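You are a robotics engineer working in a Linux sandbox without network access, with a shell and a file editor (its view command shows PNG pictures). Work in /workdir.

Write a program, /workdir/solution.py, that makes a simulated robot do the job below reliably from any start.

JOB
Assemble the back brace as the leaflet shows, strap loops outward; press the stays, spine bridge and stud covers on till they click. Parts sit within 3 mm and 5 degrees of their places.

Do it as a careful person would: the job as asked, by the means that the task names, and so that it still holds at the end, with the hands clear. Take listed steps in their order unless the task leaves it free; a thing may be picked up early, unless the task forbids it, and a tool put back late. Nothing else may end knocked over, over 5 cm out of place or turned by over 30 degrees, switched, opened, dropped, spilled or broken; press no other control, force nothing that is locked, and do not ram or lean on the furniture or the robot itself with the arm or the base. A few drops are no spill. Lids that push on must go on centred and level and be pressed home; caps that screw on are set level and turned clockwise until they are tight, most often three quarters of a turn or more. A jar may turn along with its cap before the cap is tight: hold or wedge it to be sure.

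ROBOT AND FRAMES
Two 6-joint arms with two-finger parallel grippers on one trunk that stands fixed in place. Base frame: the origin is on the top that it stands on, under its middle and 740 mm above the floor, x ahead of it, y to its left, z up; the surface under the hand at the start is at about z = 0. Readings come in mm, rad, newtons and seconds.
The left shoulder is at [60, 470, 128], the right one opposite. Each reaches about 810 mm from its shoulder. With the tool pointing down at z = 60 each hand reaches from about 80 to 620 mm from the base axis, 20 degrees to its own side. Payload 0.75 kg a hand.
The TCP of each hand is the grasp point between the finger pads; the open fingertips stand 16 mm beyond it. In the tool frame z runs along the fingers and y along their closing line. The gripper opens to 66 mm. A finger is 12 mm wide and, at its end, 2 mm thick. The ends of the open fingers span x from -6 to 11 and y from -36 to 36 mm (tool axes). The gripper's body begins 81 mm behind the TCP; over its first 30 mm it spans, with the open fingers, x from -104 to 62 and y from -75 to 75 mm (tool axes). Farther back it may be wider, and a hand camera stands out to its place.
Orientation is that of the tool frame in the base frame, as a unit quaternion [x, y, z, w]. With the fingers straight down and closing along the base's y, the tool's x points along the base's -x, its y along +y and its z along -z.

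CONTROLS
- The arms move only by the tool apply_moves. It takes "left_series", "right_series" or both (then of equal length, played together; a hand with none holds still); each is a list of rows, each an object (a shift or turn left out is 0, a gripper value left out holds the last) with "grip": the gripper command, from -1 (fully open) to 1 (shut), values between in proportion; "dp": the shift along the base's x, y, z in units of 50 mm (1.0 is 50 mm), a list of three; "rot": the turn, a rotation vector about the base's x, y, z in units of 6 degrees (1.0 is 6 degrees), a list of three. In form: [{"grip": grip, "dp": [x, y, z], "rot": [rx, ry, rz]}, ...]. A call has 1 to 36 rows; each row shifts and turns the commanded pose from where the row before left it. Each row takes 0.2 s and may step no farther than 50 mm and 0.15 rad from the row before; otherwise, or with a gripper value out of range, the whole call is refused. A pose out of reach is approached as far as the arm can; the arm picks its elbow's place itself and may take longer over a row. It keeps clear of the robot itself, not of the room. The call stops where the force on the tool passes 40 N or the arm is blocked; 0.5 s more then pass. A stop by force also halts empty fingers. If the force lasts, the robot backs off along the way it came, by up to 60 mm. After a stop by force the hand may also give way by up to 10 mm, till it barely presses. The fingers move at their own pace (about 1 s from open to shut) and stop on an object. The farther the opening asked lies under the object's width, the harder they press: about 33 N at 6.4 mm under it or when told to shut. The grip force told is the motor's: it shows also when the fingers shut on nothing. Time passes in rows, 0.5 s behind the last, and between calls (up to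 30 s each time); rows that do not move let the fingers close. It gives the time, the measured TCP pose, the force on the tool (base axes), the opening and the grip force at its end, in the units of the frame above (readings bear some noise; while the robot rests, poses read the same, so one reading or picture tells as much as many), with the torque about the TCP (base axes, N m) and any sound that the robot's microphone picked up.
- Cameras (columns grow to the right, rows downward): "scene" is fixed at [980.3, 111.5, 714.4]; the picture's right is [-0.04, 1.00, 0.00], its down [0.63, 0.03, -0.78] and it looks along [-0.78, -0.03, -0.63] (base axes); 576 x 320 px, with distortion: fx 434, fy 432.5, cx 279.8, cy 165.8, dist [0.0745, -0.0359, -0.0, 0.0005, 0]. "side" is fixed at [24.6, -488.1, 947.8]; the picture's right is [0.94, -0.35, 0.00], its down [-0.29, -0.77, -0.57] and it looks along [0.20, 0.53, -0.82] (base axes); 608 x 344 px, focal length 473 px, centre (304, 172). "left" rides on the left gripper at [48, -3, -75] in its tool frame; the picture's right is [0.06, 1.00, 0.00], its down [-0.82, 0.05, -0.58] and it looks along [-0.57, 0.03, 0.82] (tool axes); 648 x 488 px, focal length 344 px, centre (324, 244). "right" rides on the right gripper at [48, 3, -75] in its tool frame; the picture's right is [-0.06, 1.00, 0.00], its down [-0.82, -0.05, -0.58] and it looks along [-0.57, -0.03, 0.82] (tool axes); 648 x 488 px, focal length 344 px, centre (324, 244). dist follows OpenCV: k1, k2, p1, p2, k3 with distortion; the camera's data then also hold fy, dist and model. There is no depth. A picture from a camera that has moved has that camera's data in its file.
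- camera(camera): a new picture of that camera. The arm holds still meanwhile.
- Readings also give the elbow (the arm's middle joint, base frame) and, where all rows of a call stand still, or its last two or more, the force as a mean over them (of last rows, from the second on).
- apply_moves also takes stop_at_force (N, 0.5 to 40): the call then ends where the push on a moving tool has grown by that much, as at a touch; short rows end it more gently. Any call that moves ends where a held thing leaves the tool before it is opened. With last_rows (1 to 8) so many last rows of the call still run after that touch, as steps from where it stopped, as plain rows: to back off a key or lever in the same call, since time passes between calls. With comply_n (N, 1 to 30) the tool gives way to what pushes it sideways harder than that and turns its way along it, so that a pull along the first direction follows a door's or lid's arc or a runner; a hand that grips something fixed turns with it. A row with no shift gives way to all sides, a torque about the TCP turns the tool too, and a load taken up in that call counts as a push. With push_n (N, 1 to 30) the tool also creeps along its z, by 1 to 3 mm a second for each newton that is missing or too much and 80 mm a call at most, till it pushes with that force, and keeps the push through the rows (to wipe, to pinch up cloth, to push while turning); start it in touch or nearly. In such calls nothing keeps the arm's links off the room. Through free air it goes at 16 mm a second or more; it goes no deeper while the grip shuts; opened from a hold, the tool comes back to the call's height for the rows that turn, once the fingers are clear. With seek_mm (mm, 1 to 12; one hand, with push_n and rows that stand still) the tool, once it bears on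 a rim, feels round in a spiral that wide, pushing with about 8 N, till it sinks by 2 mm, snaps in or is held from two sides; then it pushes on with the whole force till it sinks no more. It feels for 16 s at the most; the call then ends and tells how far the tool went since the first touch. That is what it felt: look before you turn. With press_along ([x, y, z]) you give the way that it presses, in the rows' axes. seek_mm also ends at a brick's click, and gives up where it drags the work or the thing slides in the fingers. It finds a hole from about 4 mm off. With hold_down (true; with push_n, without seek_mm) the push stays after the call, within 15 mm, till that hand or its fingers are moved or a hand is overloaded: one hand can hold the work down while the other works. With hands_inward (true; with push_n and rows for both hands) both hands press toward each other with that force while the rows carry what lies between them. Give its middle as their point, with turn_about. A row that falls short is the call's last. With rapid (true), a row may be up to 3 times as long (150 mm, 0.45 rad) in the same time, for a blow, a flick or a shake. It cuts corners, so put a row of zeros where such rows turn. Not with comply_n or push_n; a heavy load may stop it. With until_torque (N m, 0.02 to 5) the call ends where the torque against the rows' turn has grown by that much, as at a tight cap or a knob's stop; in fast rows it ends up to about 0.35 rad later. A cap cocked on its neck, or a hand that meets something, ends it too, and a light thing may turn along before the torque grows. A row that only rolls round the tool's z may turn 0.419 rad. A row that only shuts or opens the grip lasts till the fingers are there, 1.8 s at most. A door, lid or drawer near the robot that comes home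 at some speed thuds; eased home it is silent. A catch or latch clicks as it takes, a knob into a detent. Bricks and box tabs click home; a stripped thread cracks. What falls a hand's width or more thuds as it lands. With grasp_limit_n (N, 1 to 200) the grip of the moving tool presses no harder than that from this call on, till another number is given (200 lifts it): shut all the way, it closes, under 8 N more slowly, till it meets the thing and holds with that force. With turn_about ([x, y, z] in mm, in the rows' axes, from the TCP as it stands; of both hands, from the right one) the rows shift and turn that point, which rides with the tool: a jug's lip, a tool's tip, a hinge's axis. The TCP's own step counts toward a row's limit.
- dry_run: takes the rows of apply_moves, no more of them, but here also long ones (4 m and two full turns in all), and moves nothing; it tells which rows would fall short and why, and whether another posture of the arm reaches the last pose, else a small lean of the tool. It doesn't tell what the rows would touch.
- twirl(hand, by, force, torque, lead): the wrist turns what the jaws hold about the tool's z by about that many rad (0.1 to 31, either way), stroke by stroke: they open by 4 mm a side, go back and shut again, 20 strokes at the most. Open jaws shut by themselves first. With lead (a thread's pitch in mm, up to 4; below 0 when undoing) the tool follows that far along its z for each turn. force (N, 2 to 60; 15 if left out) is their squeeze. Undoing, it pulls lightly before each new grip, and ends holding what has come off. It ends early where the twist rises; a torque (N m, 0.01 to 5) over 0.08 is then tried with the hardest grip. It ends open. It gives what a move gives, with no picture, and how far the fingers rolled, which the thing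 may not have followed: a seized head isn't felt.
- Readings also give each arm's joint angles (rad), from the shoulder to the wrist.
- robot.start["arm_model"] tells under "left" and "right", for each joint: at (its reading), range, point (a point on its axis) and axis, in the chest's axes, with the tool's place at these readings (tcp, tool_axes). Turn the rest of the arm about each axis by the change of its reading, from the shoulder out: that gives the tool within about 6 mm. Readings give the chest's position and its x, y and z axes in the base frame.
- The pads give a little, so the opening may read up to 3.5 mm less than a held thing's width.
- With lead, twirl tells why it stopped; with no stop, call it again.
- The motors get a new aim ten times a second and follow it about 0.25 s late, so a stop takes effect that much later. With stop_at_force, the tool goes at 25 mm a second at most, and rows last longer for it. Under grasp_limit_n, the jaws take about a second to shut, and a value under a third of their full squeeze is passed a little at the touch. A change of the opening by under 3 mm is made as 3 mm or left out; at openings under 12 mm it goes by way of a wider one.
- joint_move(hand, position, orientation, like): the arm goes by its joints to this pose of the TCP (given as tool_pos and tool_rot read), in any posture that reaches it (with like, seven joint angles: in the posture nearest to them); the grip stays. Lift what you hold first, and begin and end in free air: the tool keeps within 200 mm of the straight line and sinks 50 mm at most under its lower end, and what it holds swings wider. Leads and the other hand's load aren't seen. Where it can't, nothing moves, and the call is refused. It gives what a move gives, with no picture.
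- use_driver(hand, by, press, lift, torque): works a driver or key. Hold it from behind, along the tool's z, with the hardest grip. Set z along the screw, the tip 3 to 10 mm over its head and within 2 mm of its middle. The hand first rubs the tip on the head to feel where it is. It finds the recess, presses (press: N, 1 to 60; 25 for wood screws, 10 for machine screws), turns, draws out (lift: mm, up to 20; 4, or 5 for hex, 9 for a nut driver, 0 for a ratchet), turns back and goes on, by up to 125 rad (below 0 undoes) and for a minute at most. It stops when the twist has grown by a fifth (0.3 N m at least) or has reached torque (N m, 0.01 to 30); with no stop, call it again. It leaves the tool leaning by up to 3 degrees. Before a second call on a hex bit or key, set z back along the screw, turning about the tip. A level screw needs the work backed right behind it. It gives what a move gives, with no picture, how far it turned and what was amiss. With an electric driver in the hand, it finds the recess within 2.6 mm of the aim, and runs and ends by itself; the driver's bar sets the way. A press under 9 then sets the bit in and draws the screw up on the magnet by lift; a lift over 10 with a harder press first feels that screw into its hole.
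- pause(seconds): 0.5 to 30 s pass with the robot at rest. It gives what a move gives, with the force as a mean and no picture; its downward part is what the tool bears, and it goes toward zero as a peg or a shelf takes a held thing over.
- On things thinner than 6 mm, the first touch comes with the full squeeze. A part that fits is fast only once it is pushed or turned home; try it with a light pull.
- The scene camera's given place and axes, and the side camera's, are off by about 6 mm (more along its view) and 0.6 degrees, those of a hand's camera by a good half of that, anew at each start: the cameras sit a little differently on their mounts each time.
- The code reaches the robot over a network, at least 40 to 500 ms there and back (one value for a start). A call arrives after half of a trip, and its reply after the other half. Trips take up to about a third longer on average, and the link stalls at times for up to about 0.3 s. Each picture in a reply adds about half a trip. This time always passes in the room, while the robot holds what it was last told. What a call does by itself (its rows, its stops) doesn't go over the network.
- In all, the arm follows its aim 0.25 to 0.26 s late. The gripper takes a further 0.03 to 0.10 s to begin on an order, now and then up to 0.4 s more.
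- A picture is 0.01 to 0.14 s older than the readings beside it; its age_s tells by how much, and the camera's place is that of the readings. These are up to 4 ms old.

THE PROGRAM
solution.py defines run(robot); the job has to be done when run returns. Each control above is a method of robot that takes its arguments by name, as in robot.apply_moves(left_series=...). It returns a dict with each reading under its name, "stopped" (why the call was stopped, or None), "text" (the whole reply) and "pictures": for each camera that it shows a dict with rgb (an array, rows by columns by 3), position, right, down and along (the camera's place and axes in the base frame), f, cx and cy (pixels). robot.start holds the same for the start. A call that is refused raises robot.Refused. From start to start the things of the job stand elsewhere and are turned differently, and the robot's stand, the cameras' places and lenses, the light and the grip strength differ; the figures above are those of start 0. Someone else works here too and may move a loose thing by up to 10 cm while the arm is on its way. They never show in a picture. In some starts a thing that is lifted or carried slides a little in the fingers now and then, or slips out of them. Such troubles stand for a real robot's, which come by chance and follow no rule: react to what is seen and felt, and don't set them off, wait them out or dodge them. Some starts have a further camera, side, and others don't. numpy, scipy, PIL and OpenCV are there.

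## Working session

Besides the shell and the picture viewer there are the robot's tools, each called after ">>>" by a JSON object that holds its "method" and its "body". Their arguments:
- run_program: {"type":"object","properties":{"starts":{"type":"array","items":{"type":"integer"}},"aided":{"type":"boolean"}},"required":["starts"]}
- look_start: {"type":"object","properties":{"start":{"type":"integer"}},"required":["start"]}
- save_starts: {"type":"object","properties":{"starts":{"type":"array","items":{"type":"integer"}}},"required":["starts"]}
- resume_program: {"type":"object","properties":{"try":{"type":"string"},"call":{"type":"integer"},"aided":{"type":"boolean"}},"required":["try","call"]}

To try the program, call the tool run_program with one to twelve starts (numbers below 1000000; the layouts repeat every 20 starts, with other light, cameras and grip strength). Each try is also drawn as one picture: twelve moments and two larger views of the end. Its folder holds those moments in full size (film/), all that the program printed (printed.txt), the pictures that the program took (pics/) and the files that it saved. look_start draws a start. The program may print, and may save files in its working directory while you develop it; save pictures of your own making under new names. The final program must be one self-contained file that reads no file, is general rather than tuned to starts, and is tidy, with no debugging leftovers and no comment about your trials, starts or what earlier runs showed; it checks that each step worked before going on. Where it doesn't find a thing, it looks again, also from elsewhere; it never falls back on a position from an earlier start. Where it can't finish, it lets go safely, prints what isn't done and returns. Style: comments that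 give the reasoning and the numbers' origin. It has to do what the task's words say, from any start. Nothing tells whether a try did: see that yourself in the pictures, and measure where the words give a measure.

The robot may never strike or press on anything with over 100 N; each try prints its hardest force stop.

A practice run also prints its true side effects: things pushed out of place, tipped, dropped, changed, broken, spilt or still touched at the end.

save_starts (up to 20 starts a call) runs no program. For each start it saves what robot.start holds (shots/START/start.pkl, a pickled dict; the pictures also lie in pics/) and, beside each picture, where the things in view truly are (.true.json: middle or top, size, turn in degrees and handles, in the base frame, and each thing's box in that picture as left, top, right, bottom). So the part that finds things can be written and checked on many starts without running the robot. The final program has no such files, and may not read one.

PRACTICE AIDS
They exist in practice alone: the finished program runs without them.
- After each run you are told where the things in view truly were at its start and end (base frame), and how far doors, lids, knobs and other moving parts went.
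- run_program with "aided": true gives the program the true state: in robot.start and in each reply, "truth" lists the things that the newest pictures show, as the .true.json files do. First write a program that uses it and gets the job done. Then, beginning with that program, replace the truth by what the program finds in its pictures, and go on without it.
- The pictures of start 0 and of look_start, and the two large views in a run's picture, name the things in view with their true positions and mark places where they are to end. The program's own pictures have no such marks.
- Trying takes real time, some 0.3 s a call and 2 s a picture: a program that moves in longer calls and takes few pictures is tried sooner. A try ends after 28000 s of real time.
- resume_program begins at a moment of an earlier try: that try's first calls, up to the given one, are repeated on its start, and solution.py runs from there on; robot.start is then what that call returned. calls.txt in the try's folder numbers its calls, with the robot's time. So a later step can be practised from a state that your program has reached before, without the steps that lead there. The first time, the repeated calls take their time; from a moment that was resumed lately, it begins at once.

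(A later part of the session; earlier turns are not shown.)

View /tmp/m.png

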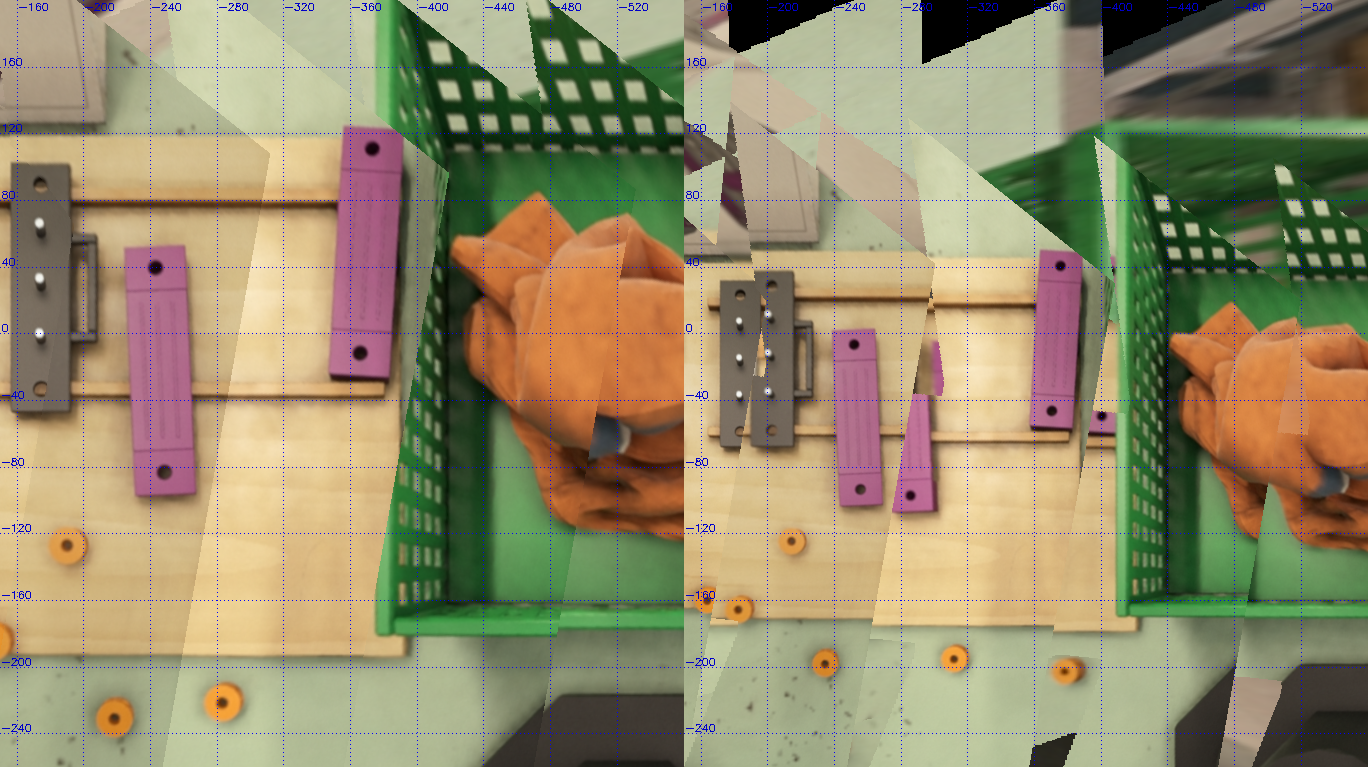

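```bash
cd /workdir && wc -l src/*.py dev/*.py && cat src/a_math.py src/b_shape.py src/c_parts.py
```

```text
    81 src/a_math.py
   110 src/b_shape.py
   171 src/c_parts.py
   185 src/d_view.py
    38 src/e_fingers.py
   376 src/f_arm.py
   109 src/g_room.py
   218 src/h_find.py
   138 src/i_plan.py
   446 src/j_job.py
    40 dev/ba.py
    40 dev/ba2.py
    49 dev/ba3.py
    15 dev/close.py
    28 dev/cloud.py
    54 dev/core.py
     6 dev/ed.py
    20 dev/exp.py
    54 dev/exp_survey.py
    59 dev/fitfinger.py
    34 dev/geo.py
    46 dev/harness.py
    40 dev/kfit.py
    29 dev/kin.py
    47 dev/models.py
    19 dev/plot.py
    35 dev/pnp0.py
    58 dev/rec.py
    37 dev/refit.py
    11 dev/replay.py
    17 dev/tfind.py
    13 dev/tpanel.py
    35 dev/tplan.py
    13 dev/truth.py
    15 dev/vstruth.py
  2686 total
import contextlib
import itertools

import cv2
import numpy as np
from scipy.linalg import block_diag
from scipy.optimize import linprog
from scipy.spatial import ConvexHull
from scipy.spatial.transform import Rotation

# ----------------------------------------------------------------------------------------------
# Poses.  Lengths are in mm and angles in rad; a pose is a 4 x 4 matrix.
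# ----------------------------------------------------------------------------------------------

X, Y, Z = np.eye(3)
DEG = np.pi / 180


def unit(v):
    v = np.asarray(v, float)
    return v / np.maximum(np.linalg.norm(v, axis=-1, keepdims=True), 1e-12)


def wrap(angle, period=2 * np.pi):
    return (angle + period / 2) % period - period / 2


def rot(vector):
    return cv2.Rodrigues(np.asarray(vector, float))[0]


def rotvec(matrix):
    return Rotation.from_matrix(matrix).as_rotvec()


def pose(position=(0, 0, 0), axes=None):
    T = np.eye(4)
    T[:3, 3] = position
    if axes is not None:
        T[:3, :3] = axes
    return T


def level(x, y, z, yaw=0.0):
    return pose((x, y, z), rot(Z * yaw))


def inv(T):
    return pose(-T[:3, :3].T @ T[:3, 3], T[:3, :3].T)


def apply(T, points):
    return np.asarray(points, float) @ T[:3, :3].T + T[:3, 3]


def nudged(T, step):
    """T shifted by step[:3] and turned about its own origin by step[3:], in the outer axes."""
    return pose(T[:3, 3] + step[:3], rot(step[3:]) @ T[:3, :3])


def gap(T, start):
    """The step for which nudged(start, step) is T."""
    return np.r_[T[:3, 3] - start[:3, 3], rotvec(T[:3, :3] @ start[:3, :3].T)]


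def raised(T, height):
    return pose(T[:3, 3] + Z * height, T[:3, :3])


def yaw_of(T):
    return np.arctan2(T[1, 0], T[0, 0])


def tilt_of(T):
    return np.arccos(np.clip(T[2, 2], -1, 1))


def spread(*sigmas):
    """Covariance of a step from three standard deviations in mm and three in degrees."""
    return np.diag((np.array(sigmas, float) * [1, 1, 1, DEG, DEG, DEG]) ** 2)


# ----------------------------------------------------------------------------------------------
# Shapes: edges to match against pictures, and convex solids that hide what lies behind them.
# ----------------------------------------------------------------------------------------------

# An edge is sought where a mix of red, green and blue falls from its inside to its outside.
# EITHER stands for a change of brightness in either direction.
UNSEEN, BRIGHT, DARK, PURPLE, ORANGE, WHITE, GREY, EITHER = range(-1, 7)
MIXES = np.array([[0.33, 0.34, 0.33], [-0.33, -0.34, -0.33], [0.35, -1.0, 0.55],
                  [1.0, -0.6, -0.5], [0.0, 0.2, 0.8], [-0.9, 0.0, 0.9], [0.33, 0.34, 0.33]], np.float32)
EDGE_PITCH = 1.5  # mm between the points taken along an edge


def circle(radius, x=0.0, y=0.0, corners=24):
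    angles = np.arange(corners) * 2 * np.pi / corners
    radius = radius / np.cos(np.pi / corners)  # puts the middles of the sides on the circle
    return np.c_[x + radius * np.cos(angles), y + radius * np.sin(angles)]


def rectangle(x0, x1, y0, y1):
    return np.array([[x0, y0], [x1, y0], [x1, y1], [x0, y1]], float)


def rounded(corners, radii, steps=4):
    """A convex outline with its corners rounded."""
    corners = np.asarray(corners, float)
    points = []
    for i, radius in enumerate(radii):
        a, b = unit(corners[i - 1] - corners[i]), unit(corners[(i + 1) % len(radii)] - corners[i])
        if not radius:
            points.append(corners[i])
            continue
        centre = corners[i] + unit(a + b) * radius / np.sin(np.arccos(a @ b) / 2)
        first = np.arctan2(a[0], -a[1])
        for angle in first + np.linspace(0, np.pi - np.arccos(a @ b), steps + 1):
            points.append(centre + radius * np.array([np.cos(angle), np.sin(angle)]))
    return np.array(points)


class Shape:
    """Outlines run anticlockwise seen from above; z = 0 is the underside."""

    def __init__(self):
        self.rows = []
        self.solids = []
        self.corners = []

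    def edge(self, a, b, face, other, outward, mix, crease=UNSEEN):
        """An edge between two faces.  It shows as part of the contour where just one of them faces
        the camera, and where both do only if a mix for such a crease is given."""
        count = max(1, int(np.linalg.norm(b - a) / EDGE_PITCH + 0.37))
        share = (np.arange(count) + 0.5)[:, None] / count
        rest = np.r_[unit(b - a), face, other, outward, mix, crease]
        self.rows.append(np.c_[a + share * (b - a), np.tile(rest, (count, 1))])

    def solid(self, points):
        planes = ConvexHull(points).equations
        self.solids.append(planes[np.unique(planes.round(3), axis=0, return_index=True)[1]])
        self.corners.append(np.asarray(points, float))

    def loft(self, rings, mix, crease=UNSEEN, upright=True, foot=True):
        """A solid through rings of (height, outline), from the bottom up.  upright and foot tell
        whether the edges between the rings, and those of the lowest ring, can be seen."""
        rings = [np.c_[outline, np.full(len(outline), z)] for z, outline in rings]
        self.solid(np.vstack(rings))
        if mix is None:
            return
        count = len(rings[0])
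        along = np.roll(rings[0], -1, 0) - rings[0]
        outward = unit(np.cross(along, Z))
        sides = [unit(np.cross(along, high - low)) for low, high in zip(rings, rings[1:])]
        faces = [np.tile(-Z, (count, 1))] + sides + [np.tile(Z, (count, 1))]
        for k, ring in enumerate(rings):
            for i in range(count):
                if foot or k:
                    self.edge(ring[i], ring[(i + 1) % count], faces[k + 1][i], faces[k][i], outward[i],
                              mix, crease if k == len(sides) else UNSEEN)
                if upright and k < len(sides):
                    self.edge(ring[i], rings[k + 1][i], sides[k][i - 1], sides[k][i],
                              unit(outward[i - 1] + outward[i]), mix)

    def prism(self, outline, low, high, mix, **options):
        self.loft([(low, outline), (high, outline)], mix, **options)

    def rim(self, outline, z, mix, crease=None, hole=False):
        """The border of an upper face, or of a hole in one."""
        ring = np.c_[outline, np.full(len(outline), z)]
        for a, b in zip(ring, np.roll(ring, -1, 0)):
            outward = unit(np.cross(b - a, Z)) * (-1 if hole else 1)
            self.edge(a, b, Z, outward, outward, mix, mix if crease is None else crease)

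    def finish(self, swell=0.02):
        """Drops the edges along which one solid merely joins another.  By about `swell` all edges may
        seem to lie farther out or in, as the light falls on their roundings; a fit solves for that
        too, or it would take it for a change of distance."""
        self.swell = swell
        self.hull = np.vstack(self.corners + [np.zeros((0, 3))])
        rows = np.vstack(self.rows)
        keep = np.ones(len(rows), bool)
        for planes in self.solids:
            here = (rows[:, :3] @ planes[:, :3].T + planes[:, 3]).max(1)
            beyond = ((rows[:, :3] + 0.3 * rows[:, 12:15]) @ planes[:, :3].T + planes[:, 3]).max(1)
            on_side = (np.abs(rows[:, :3] @ planes[:, :3].T + planes[:, 3])
                       + 9 * (np.abs(planes[:, 2]) > 0.9)).min(1) < 0.05
            keep &= ~((beyond < 0.01) & (on_side | (here < -0.05)))
        rows = rows[keep]
        self.point, self.along, self.face, self.other, self.outward = np.split(rows[:, :15], 5, 1)
        self.mix, self.crease = rows[:, 15:].astype(int).T
        return self


# ----------------------------------------------------------------------------------------------
# The kit.  Sizes were measured in close pictures of the hand cameras.  The world frame has its
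# origin on the table under the panel's post, with x along the spine toward the panel's longer end.
# ----------------------------------------------------------------------------------------------

BOARD_TOP, RAIL_TOP, PANEL_TOP = 9.0, 17.0, 13.0
BEVEL = 0.45  # by so much the edges that are seen lie inside the faces that touch
BOARD = rectangle(-195, 125, -392, 392)
STUD_X, STUD_Y, STUD_HEIGHT = 60.0, 90.0, 26.0
POST_HEIGHT, POCKET_HEIGHT = 17.0, 5.5
PIN_X, PIN_TOP = 31.0, 14.2
STAY_HEIGHT, CARRIER_HEIGHT, COVER_HEIGHT = 8.0, 5.0, 14.0
VENTS = np.array([[16.0 * i, y] for y in (-32, 32) for i in range(-3, 4)])
POCKETS = {168: 16.0, 128: 48.0}  # a stay's length, and how far off the spine it belongs


def mirrored(half, radii):
    return rounded(half + [(x, -y) for x, y in half[::-1]], radii + radii[::-1])


PANEL_OUTLINE = mirrored([(-98, -39.5), (-82, -112), (78, -112), (112.4, -33.7)], [30, 16, 16, 30])


def panel_shape():
    shape = Shape()
    shape.rim(PANEL_OUTLINE, PANEL_TOP - BEVEL, GREY, crease=BRIGHT)
    for x, y in VENTS:
        shape.rim(circle(2.83, x, y, 12), PANEL_TOP - BEVEL, WHITE, hole=True)
    for x, y in itertools.product((-STUD_X, STUD_X), (-STUD_Y, STUD_Y)):
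        shape.prism(circle(4, x, y, 12), PANEL_TOP, PANEL_TOP + STUD_HEIGHT, None)
    shape.prism(rectangle(-4, 4, -4, 4), PANEL_TOP, PANEL_TOP + POST_HEIGHT, None)
    return shape.finish()


def jig_shape():
    """What else a finger could land on: the board, its rails and stops, the panel and its pockets."""
    shape = Shape()
    shape.prism(BOARD, 0, BOARD_TOP, None)
    shape.prism(PANEL_OUTLINE, 0, PANEL_TOP, None)
    for side in (-1, 1):
        for x in (25 - 45, 25 + 45) if side > 0 else (25 - 58, 25 + 58):
            shape.prism(rectangle(x - 4, x + 4, side * 146, side * 380), 0, RAIL_TOP, None)
        shape.prism(rectangle(-175, -135, side * 34, side * 42), 0, RAIL_TOP, None)
        shape.prism(rectangle(7 + side * 105, 7 + side * 114, -25, 25), 0, PANEL_TOP + 1, None)
        for x in (-50, 45):
            shape.prism(rectangle(x - 13, x + 13, side * 112, side * 121), 0, PANEL_TOP + 1, None)
        for (length, y), end in itertools.product(POCKETS.items(), (-1, 1)):
            for start, left, right in ((-14, -10, -8), (-14, 8, 10), (1, -10, 10)):
                wall = rectangle(end * (length / 2 + start), end * (length / 2 + 3), side * y + left, side * y + right)
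                shape.prism(wall, 0, PANEL_TOP + POCKET_HEIGHT, None)
    return shape


def stay_shape(length):
    """A white bar with its edges rounded by 1.8 mm; its lit top ends halfway round them."""
    shape = Shape()
    rings = [(0, 0)] + [(STAY_HEIGHT - 1.8 * (1 - np.sin(a)), 1.8 * (1 - np.cos(a))) for a in np.linspace(0, np.pi / 2, 4)]
    shape.loft([(z, rectangle(inset - length / 2, length / 2 - inset, inset - 7, 7 - inset)) for z, inset in rings],
               WHITE, upright=False, foot=False)
    shape.rim(rectangle(0.4 - length / 2, length / 2 - 0.4, -6.6, 6.6), STAY_HEIGHT - 0.6, UNSEEN, crease=BRIGHT)
    return shape.finish(swell=0.3)


def bridge_shape():
    shape = Shape()
    shape.prism(mirrored([(-57.9, -11.9), (-4.2, -17.9), (4.2, -17.9), (57.9, -11.9)], [6, 0, 0, 6]),
                BEVEL, 9 - BEVEL, PURPLE)
    shape.rim(rectangle(-4.4, 4.4, -4.4, 4.4), 9 - BEVEL, BRIGHT, hole=True)
    return shape.finish(swell=0.1)


def carrier_shape():
    """The strap loop is on the +y side."""
    shape, top = Shape(), CARRIER_HEIGHT - 0.3
    shape.prism(rectangle(-72.9, 72.9, -17.85, 17.85), BEVEL, top, DARK, crease=BRIGHT)
    shape.prism(rectangle(-26, 26, 28.05, 33.9), 1.05, 4.3, DARK)
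    for end in (-1, 1):
        shape.rim(circle(4.5, end * STUD_X, 0, 16), top, EITHER, crease=BRIGHT, hole=True)
        shape.prism(rectangle(*sorted((end * 26, end * 31.9)), 17.85, 33.9), 1.05, 4.3, DARK)
    for x in (-PIN_X, 0, PIN_X):
        shape.prism(circle(2.9, x, 0, 12), top, PIN_TOP - 1, None)
        shape.rim(circle(2.3, x, 0, 12), PIN_TOP - 0.1, BRIGHT)
    return shape.finish(swell=0.1)


def pulley_shape():
    """Two thin flanges with the groove between them."""
    shape = Shape()
    for z in (0, 7.1):
        shape.prism(circle(11, corners=32), z, z + 0.8, ORANGE, upright=False)
    shape.prism(circle(8.5), 0.1, 7.8, None)
    shape.rim(circle(3.76, corners=16), 7.9, BRIGHT, hole=True)
    return shape.finish(swell=0.1)


def cover_shape():
    """A roof over the pulleys between two blocks."""
    shape, top = Shape(), COVER_HEIGHT - BEVEL
    shape.prism(rectangle(-47, 47, -17.8, 17.8), 10.25, top, PURPLE)
    for end in (-1, 1):
        shape.prism(rectangle(*sorted((end * 47, end * 72.8)), -17.8, 17.8), BEVEL, top, PURPLE)
        shape.rim(circle(4.5, end * STUD_X, 0, 16), top, BRIGHT, hole=True)
    return shape.finish(swell=0.1)


def cap_shape():
    shape = Shape()
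    shape.loft([(z, circle(radius, corners=32)) for z, radius in ((0.2, 8.9), (9.1, 8.9), (11.25, 7))], DARK, crease=BRIGHT)
    return shape.finish(swell=0.1)


class Kind:
    """size: length, width and height of the plain body.  tint: its colour.  turns: how often it
    looks the same in a full turn (0 if round).  grips: where the fingers may take it, as x and
    the width there.  depths: how far above its underside the fingertips may be, the best first.
    entry: how far above its place it first meets pocket, post, stud or pin."""

    def __init__(self, name, shape, size, tint, turns, grips, depths, entry, clicks):
        self.name, self.shape, self.size, self.tint, self.turns = name, shape, size, tint, turns
        self.grips, self.depths, self.entry, self.clicks = grips, depths, entry, clicks

    def alike(self, T):
        """The poses in which it looks as it does at T."""
        count = self.turns or 24
        return [T @ level(0, 0, 0, 2 * np.pi * i / count) for i in range(count)]

    def misfit(self, T, place):
        """How far the worst corner of the underside lies beside and above where it belongs."""
        off = inv(place) @ T
        off = off @ level(0, 0, 0, wrap(yaw_of(off), 2 * np.pi / self.turns) - yaw_of(off) if self.turns else -yaw_of(off))
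        corners = np.c_[rectangle(-0.5, 0.5, -0.5, 0.5) * self.size[:2], np.zeros(4)]
        shifts = apply(off, corners) - corners
        return np.hypot(*shifts[:, :2].T).max(), shifts[:, 2].max()


def grips_along(offsets, width):
    return [(x, width) for offset in offsets for x in {offset, -offset}]


PANEL, JIG = panel_shape(), jig_shape()
LONG_STAY = Kind("long stay", stay_shape(168), (168, 14, 8), WHITE, 2, grips_along((0, 22, 36), 14), (2.5,), POCKET_HEIGHT, True)
SHORT_STAY = Kind("short stay", stay_shape(128), (128, 14, 8), WHITE, 2, grips_along((0, 15, 30), 14), (2.5,), POCKET_HEIGHT, True)
BRIDGE = Kind("spine bridge", bridge_shape(), (115, 31, 9), PURPLE, 2, [(0, 36)], (2.5,), POST_HEIGHT - STAY_HEIGHT, True)
CARRIER = Kind("pulley carrier", carrier_shape(), (146, 36, CARRIER_HEIGHT), DARK, 1, grips_along((42, 50), 36), (-1.0, 1.5), STUD_HEIGHT, False)
PULLEY = Kind("pulley", pulley_shape(), (22, 22, 8), ORANGE, 0, [(0, 22)], (2.0, 4.0), PIN_TOP - CARRIER_HEIGHT, False)
COVER = Kind("pulley cover", cover_shape(), (146, 36, COVER_HEIGHT), PURPLE, 2, grips_along((0, 25, 53), 36), (5.0, 8.5), STUD_HEIGHT - CARRIER_HEIGHT, False)
CAP = Kind("stud cover", cap_shape(), (18, 18, 11.5), DARK, 0, [(0, 18)], (3.0,), STUD_HEIGHT - CARRIER_HEIGHT - COVER_HEIGHT, True)

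# The leaflet's steps in their order.  Each part lies on the one before.  A carrier's loop points away from the spine.
SIDES = (1, -1)
STEPS = ([(LONG_STAY, level(0, side * POCKETS[168], PANEL_TOP)) for side in SIDES]
         + [(SHORT_STAY, level(0, side * POCKETS[128], PANEL_TOP)) for side in SIDES]
         + [(BRIDGE, level(0, 0, PANEL_TOP + STAY_HEIGHT, np.pi / 2))]
         + [(CARRIER, level(0, side * STUD_Y, PANEL_TOP, (1 - side) * np.pi / 2)) for side in SIDES]
         + [(PULLEY, level(x, side * STUD_Y, PANEL_TOP + CARRIER_HEIGHT)) for side in SIDES for x in (PIN_X, 0, -PIN_X)]
         + [(COVER, level(0, side * STUD_Y, PANEL_TOP + CARRIER_HEIGHT)) for side in SIDES]
         + [(CAP, level(x, side * STUD_Y, PANEL_TOP + CARRIER_HEIGHT + COVER_HEIGHT)) for side in SIDES for x in (STUD_X, -STUD_X)])


class Part:
    def __init__(self, kind, T):
        self.kind, self.pose = kind, T

    @property
    def body(self):
        return self.kind.shape, self.pose

    @property
    def top(self):
        return self.pose[2, 3] + self.kind.size[2]
```

```bash
cd /workdir && cat src/d_view.py src/e_fingers.py
```

```text
# ----------------------------------------------------------------------------------------------
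# Pictures: projecting shapes, and fitting their poses to the edges that are seen.
# ----------------------------------------------------------------------------------------------

class View:
    """A picture of a hand camera with the camera's pose."""

    def __init__(self, picture, camera):
        self.rgb = picture["rgb"]
        self.smooth = cv2.GaussianBlur(self.rgb.astype(np.float32), (0, 0), 0.7)
        self.size = np.array(self.rgb.shape[1::-1])
        self.f = picture["f"]
        self.centre = np.array([picture["cx"], picture["cy"]]) - 0.5  # pixel centres are whole numbers
        self.camera = camera
        self.free = np.ones(self.rgb.shape[:2], bool)  # where the hand itself hides nothing

    def project(self, points, camera=None):
        local = apply(inv(self.camera if camera is None else camera), points)
        return local[..., :2] / np.maximum(local[..., 2:], 1.0) * self.f + self.centre

    def rays(self, pixels):
        flat = (np.asarray(pixels, float) - self.centre) / self.f
        return np.concatenate([flat, np.ones_like(flat[..., :1])], -1) @ self.camera[:3, :3].T

    def on_plane(self, pixels, z):
        rays = self.rays(pixels)
        return self.camera[:3, 3] + rays * (z - self.camera[2, 3]) / np.minimum(rays[..., 2:], -1e-3)

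    def shows(self, pixels, margin=3):
        inside = ((pixels > margin) & (pixels < self.size - 1 - margin)).all(-1)
        at = np.clip(np.rint(pixels), 0, self.size - 1).astype(int)
        return inside & self.free[at[..., 1], at[..., 0]]

    def colours(self, pixels):
        pixels = np.asarray(pixels, np.float32)
        flat = pixels.reshape(-1, pixels.shape[-2], 2)
        values = cv2.remap(self.smooth, flat, None, cv2.INTER_LINEAR, borderMode=cv2.BORDER_REPLICATE)
        return values.reshape(pixels.shape[:-1] + (3,))


def hidden(points, eye, shape, T, margin=0.0):
    """Which points lie behind the shape at pose T, taken wider by the margin."""
    points, eye = apply(inv(T), points), apply(inv(T), eye)
    result = np.zeros(len(points), bool)
    for planes in shape.solids:
        offset = planes[:, 3] - margin * np.hypot(planes[:, 0], planes[:, 1])
        first = planes[:, :3] @ eye + offset
        rate = (points - eye) @ planes[:, :3].T
        with np.errstate(divide="ignore", invalid="ignore"):
            crossing = -first / rate
        enter = np.where(rate < 0, crossing, 0).max(1)
        leave = np.where(rate >= 0, crossing, 1).min(1)
        result |= enter < np.minimum(leave, 1)
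    return result


class Edges:
    """The points on the edges of a shape at pose T that a view should show."""

    def __init__(self, view, shape, T, others=(), camera=None):
        self.camera, self.f = view.camera if camera is None else camera, view.f
        eye = self.camera[:3, 3]
        sight = unit(apply(inv(T), eye) - shape.point)
        face, other = (sight * shape.face).sum(1), (sight * shape.other).sum(1)
        # A crease counts only where the face below it is seen broadly enough to tell the two apart.
        crease = (face > 0) & (other > np.where(shape.crease == shape.mix, 0, 0.2)) & (shape.crease != UNSEEN)
        point, along, outward = apply(T, shape.point), shape.along @ T[:3, :3].T, shape.outward @ T[:3, :3].T
        pixel = view.project(point, self.camera)
        keep = crease | ((face * other < 0) & (shape.mix != UNSEEN))
        keep &= view.shows(pixel) & ((point - eye) @ self.camera[:3, 2] > 20)
        probe = point + 0.4 * outward + 0.3 * T[:3, 2]
        for body, margin in [((shape, T), 0)] + [(body, 1.2) for body in others]:
            if keep.any():
                keep[keep] = ~hidden(probe[keep], eye, *body, margin)
        normal = unit((view.project(point + 0.1 * along, self.camera) - pixel)[:, ::-1] * [1, -1])
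        normal *= np.sign((normal * (view.project(point + 0.1 * outward, self.camera) - pixel)).sum(1))[:, None]
        # Points that crowd into the same few pixels would only repeat one another.
        index, mix = np.flatnonzero(keep), np.where(crease, shape.crease, shape.mix)
        index = np.sort(index[np.unique(np.c_[np.floor(pixel / 3), np.rint(normal * 1.2), mix][index], axis=0, return_index=True)[1]])
        self.point, self.pixel, self.normal, self.mix = point[index], pixel[index], normal[index], mix[index]

    def __len__(self):
        return len(self.point)

    def search(self, view, reach):
        """How steeply each point's mix falls at each whole pixel within reach along its normal."""
        steps = np.arange(-reach - 1, reach + 2)
        line = self.pixel[:, None] + steps[:, None] * self.normal[:, None]
        tangent = (self.normal[:, ::-1] * [1, -1])[:, None]
        colours = sum(view.colours(line + side * tangent) for side in (-1.0, 0.0, 1.0)) / 3
        values = (colours * MIXES[self.mix][:, None]).sum(-1)
        slope = (values[:, :-2] - values[:, 2:]) / 2
        slope = np.where((self.mix == EITHER)[:, None], np.abs(slope), slope)
        self.steps = steps[1:-1]
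        self.slope = np.where(view.shows(line[:, 1:-1], 0), slope, 0)
        # Peaks, placed between the pixels by a parabola.
        before, at, after = self.slope[:, :-2], self.slope[:, 1:-1], self.slope[:, 2:]
        peak = (at >= before) & (at > after) & (at > 1.5) & (before != 0) & (after != 0)
        self.peak_at = self.steps[1:-1] + 0.5 * (before - after) / np.minimum(before - 2 * at + after, -1e-6)
        self.peak_height = np.where(peak, at, 0)

    def match(self, shift, width):
        """The likeliest peak for each point if it is expected `shift` pixels out: miss and weight."""
        miss = self.peak_at - shift[:, None]
        score = self.peak_height ** 0.7 * np.exp(-0.5 * (miss / (1.5 * width + 0.5)) ** 2)
        rows, best = np.arange(len(self)), score.argmax(1)
        height = self.peak_height[rows, best]
        miss = np.where(height > 0, miss[rows, best], 99.0)
        return miss, height ** 2 / (height ** 2 + 25) / (1 + (miss / width) ** 2) ** 2

    def rates(self, pivot):
        """Pixels along the normals for each mm and rad of a step about the pivot, and each mm of swell."""
        local = apply(inv(self.camera), self.point)
        depth = local[:, 2:]
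        pull = np.c_[self.normal, -(self.normal * local[:, :2]).sum(1, keepdims=True) / depth] * self.f / depth
        pull = pull @ self.camera[:3, :3].T
        return np.c_[pull, np.cross(self.point - pivot, pull), self.f / depth]


class Fit:
    """The pose of a shape that suits both the views and what was known before: a guess with its
    covariance.  others are the bodies, (shape, pose) each, that may hide it."""

    NOISE = 0.7  # px; edges are found to 0.15 px, but neighbouring points share their errors

    def __init__(self, views, shape, guess, covariance, others=()):
        self.pose, self.covariance = guess, covariance
        self.count, self.seen, self.support, self.weakest = 0, 0, 0.0, 0.0
        prior = block_diag(np.linalg.inv(covariance), shape.swell ** -2)
        step = np.zeros(7)
        for number, widths in enumerate(((4, 3, 2), (2, 1.3, 1), (1, 0.7, 0.6, 0.6))):
            sets = [(view, Edges(view, shape, self.pose, others)) for view in views]
            sets = [(view, edges) for view, edges in sets if len(edges)]
            if not sets:
                return
            rates = [edges.rates(self.pose[:3, 3]) for _, edges in sets]
            blur = np.sqrt(max(((J[:, :6] @ covariance) * J[:, :6]).sum(1).mean() for J in rates))
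            for view, edges in sets:
                edges.search(view, int(np.clip(3.5 * blur + 4, 6, 60)) if number == 0 else 6)
            here, J = np.r_[gap(self.pose, guess), 0], np.vstack(rates)
            step[:6] = self.scan(sets, rates, covariance) if number == 0 and blur > 1 else 0
            for width in widths:
                matches = [edges.match(rate @ step, width * min(1, blur / 2 + 0.5) if width > 1 else width)
                           for (_, edges), rate in zip(sets, rates)]
                miss, weight = (np.concatenate(column) for column in zip(*matches))
                scaled = J.T * weight / max(self.NOISE, width / 2) ** 2
                step += np.linalg.solve(scaled @ J + prior, scaled @ miss - prior @ (here + step))
            self.pose = nudged(self.pose, step[:6])
        self.covariance = np.linalg.inv(scaled @ J + prior)[:6, :6]
        self.information = np.linalg.inv(self.covariance) - prior[:6, :6]
        self.sets, self.miss, self.weight, self.swell = sets, miss, weight, step[6]  #DEBUG
        met = np.abs(miss) < 1.2
        self.count, self.seen, self.support = len(met), int(met.sum()), met.mean()
        # A bar's long sides say nothing of a shift along it, so the support is also taken for the
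        # one direction in which it is least.  The two misses that weigh most are put down to chance.
        rest = J[np.argsort((J @ np.linalg.inv(J.T @ J + prior) * J).sum(1) * ~met)[:-2]]
        self.weakest = np.linalg.eigvals(np.linalg.solve(rest.T @ rest + prior, J[met].T @ J[met] + prior)).real.min()

    @property
    def good(self):
        """Things that are there meet 0.75 to 1 of their edge points, chance meets up to 0.4."""
        return self.support > 0.5 and self.weakest > 0.25 and self.seen > 12

    def scan(self, sets, rates, covariance):
        """Tries steps all over the range of doubt, so that the fit starts at the right edges."""
        J = np.vstack(rates)[:, :6]
        root = np.linalg.cholesky(covariance)
        _, gain, axes = np.linalg.svd(J @ root / np.sqrt(len(J)), full_matrices=False)
        basis = root @ axes.T  # one standard deviation each; they move the edges by `gain` pixels
        random = np.random.default_rng(0)
        best, radius = np.zeros((1, len(gain))), np.full(len(gain), 1.3)
        for blur in np.geomspace(max(1.2, gain[0] / 4), 1.2, 3):
            trials = np.repeat(best, 1500 // len(best), 0)
            trials = np.vstack([best, trials + random.normal(size=trials.shape) * radius])
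            score = -0.004 * len(J) * (trials ** 2).sum(1)
            for (_, edges), rate in zip(sets, rates):
                near = np.exp(-0.5 * ((edges.steps[:, None, None] - edges.peak_at) / blur) ** 2)
                table = (near * edges.peak_height / (edges.peak_height + 8)).max(2)
                at = np.rint(trials @ (rate[:, :6] @ basis).T).astype(int) - edges.steps[0]
                score += table[np.clip(at, 0, len(table) - 1), np.arange(len(edges))].sum(1)
            best = trials[np.argsort(-score)[:10]]
            radius = np.minimum(radius * 0.7, blur / np.maximum(gain, 1e-6))
        return basis @ best[0]


# ----------------------------------------------------------------------------------------------
# The fingers in the hand camera's picture.
# ----------------------------------------------------------------------------------------------

# A finger's contour as its camera sees it: tool x, distance outside half the opening, tool z.  It
# runs down the back of the finger, across the tip and up the pad (measured by the parallax between
# several openings; the tip is 16 mm beyond the TCP, as the robot's data say).
FINGER = np.array([[19.5, 26.2, -39.6], [8.55, 1.8, 16], [8.6, 0.05, 16], [-1.2, 0, 15.8], [-18, 4.6, -29.6]])
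# The round root of the finger, which fills the sides of the picture when the jaws are nearly shut.
FINGER_ROOT = np.array([[29, 8, -49.3], [29, 60, -49.3], [10, 60, -62], [10, 8, -62]])
TIP = np.array([3.7, 0, 16])  # middle between the two fingertips, in the tool frame


def finger_points(points, opening, side):
    return (points + Y * opening / 2) * [1, side, 1]


def finger_shape(opening):
    shape = Shape()
    for side in (-1, 1):
        line = finger_points(FINGER, opening, side)
        for a, b, outward in zip(line, line[1:], (X, X, -side * Y, -side * Y)):
            shape.edge(a, b, -Z, Z, outward, DARK)
    return shape.finish()


def free_of_fingers(view, mount, opening):
    """The pixels that the fingers leave free; mount is the camera's pose in the tool frame."""
    covered = np.zeros(view.free.shape, np.uint8)
    for side in (-1, 1):
        line = view.project(finger_points(FINGER, opening, side), mount)
        back, pad = (line[i] + 1500 * unit(line[i] - line[j]) for i, j in ((0, 1), (4, 3)))
        root = view.project(finger_points(FINGER_ROOT, opening, side), mount)
        for outline in (np.vstack([back, line, pad, [pad + [side * 2000, 0]]]), root):
            cv2.fillPoly(covered, [np.rint(outline).astype(np.int32)], 1)
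    return cv2.dilate(covered, np.ones((7, 7), np.uint8)) == 0
```

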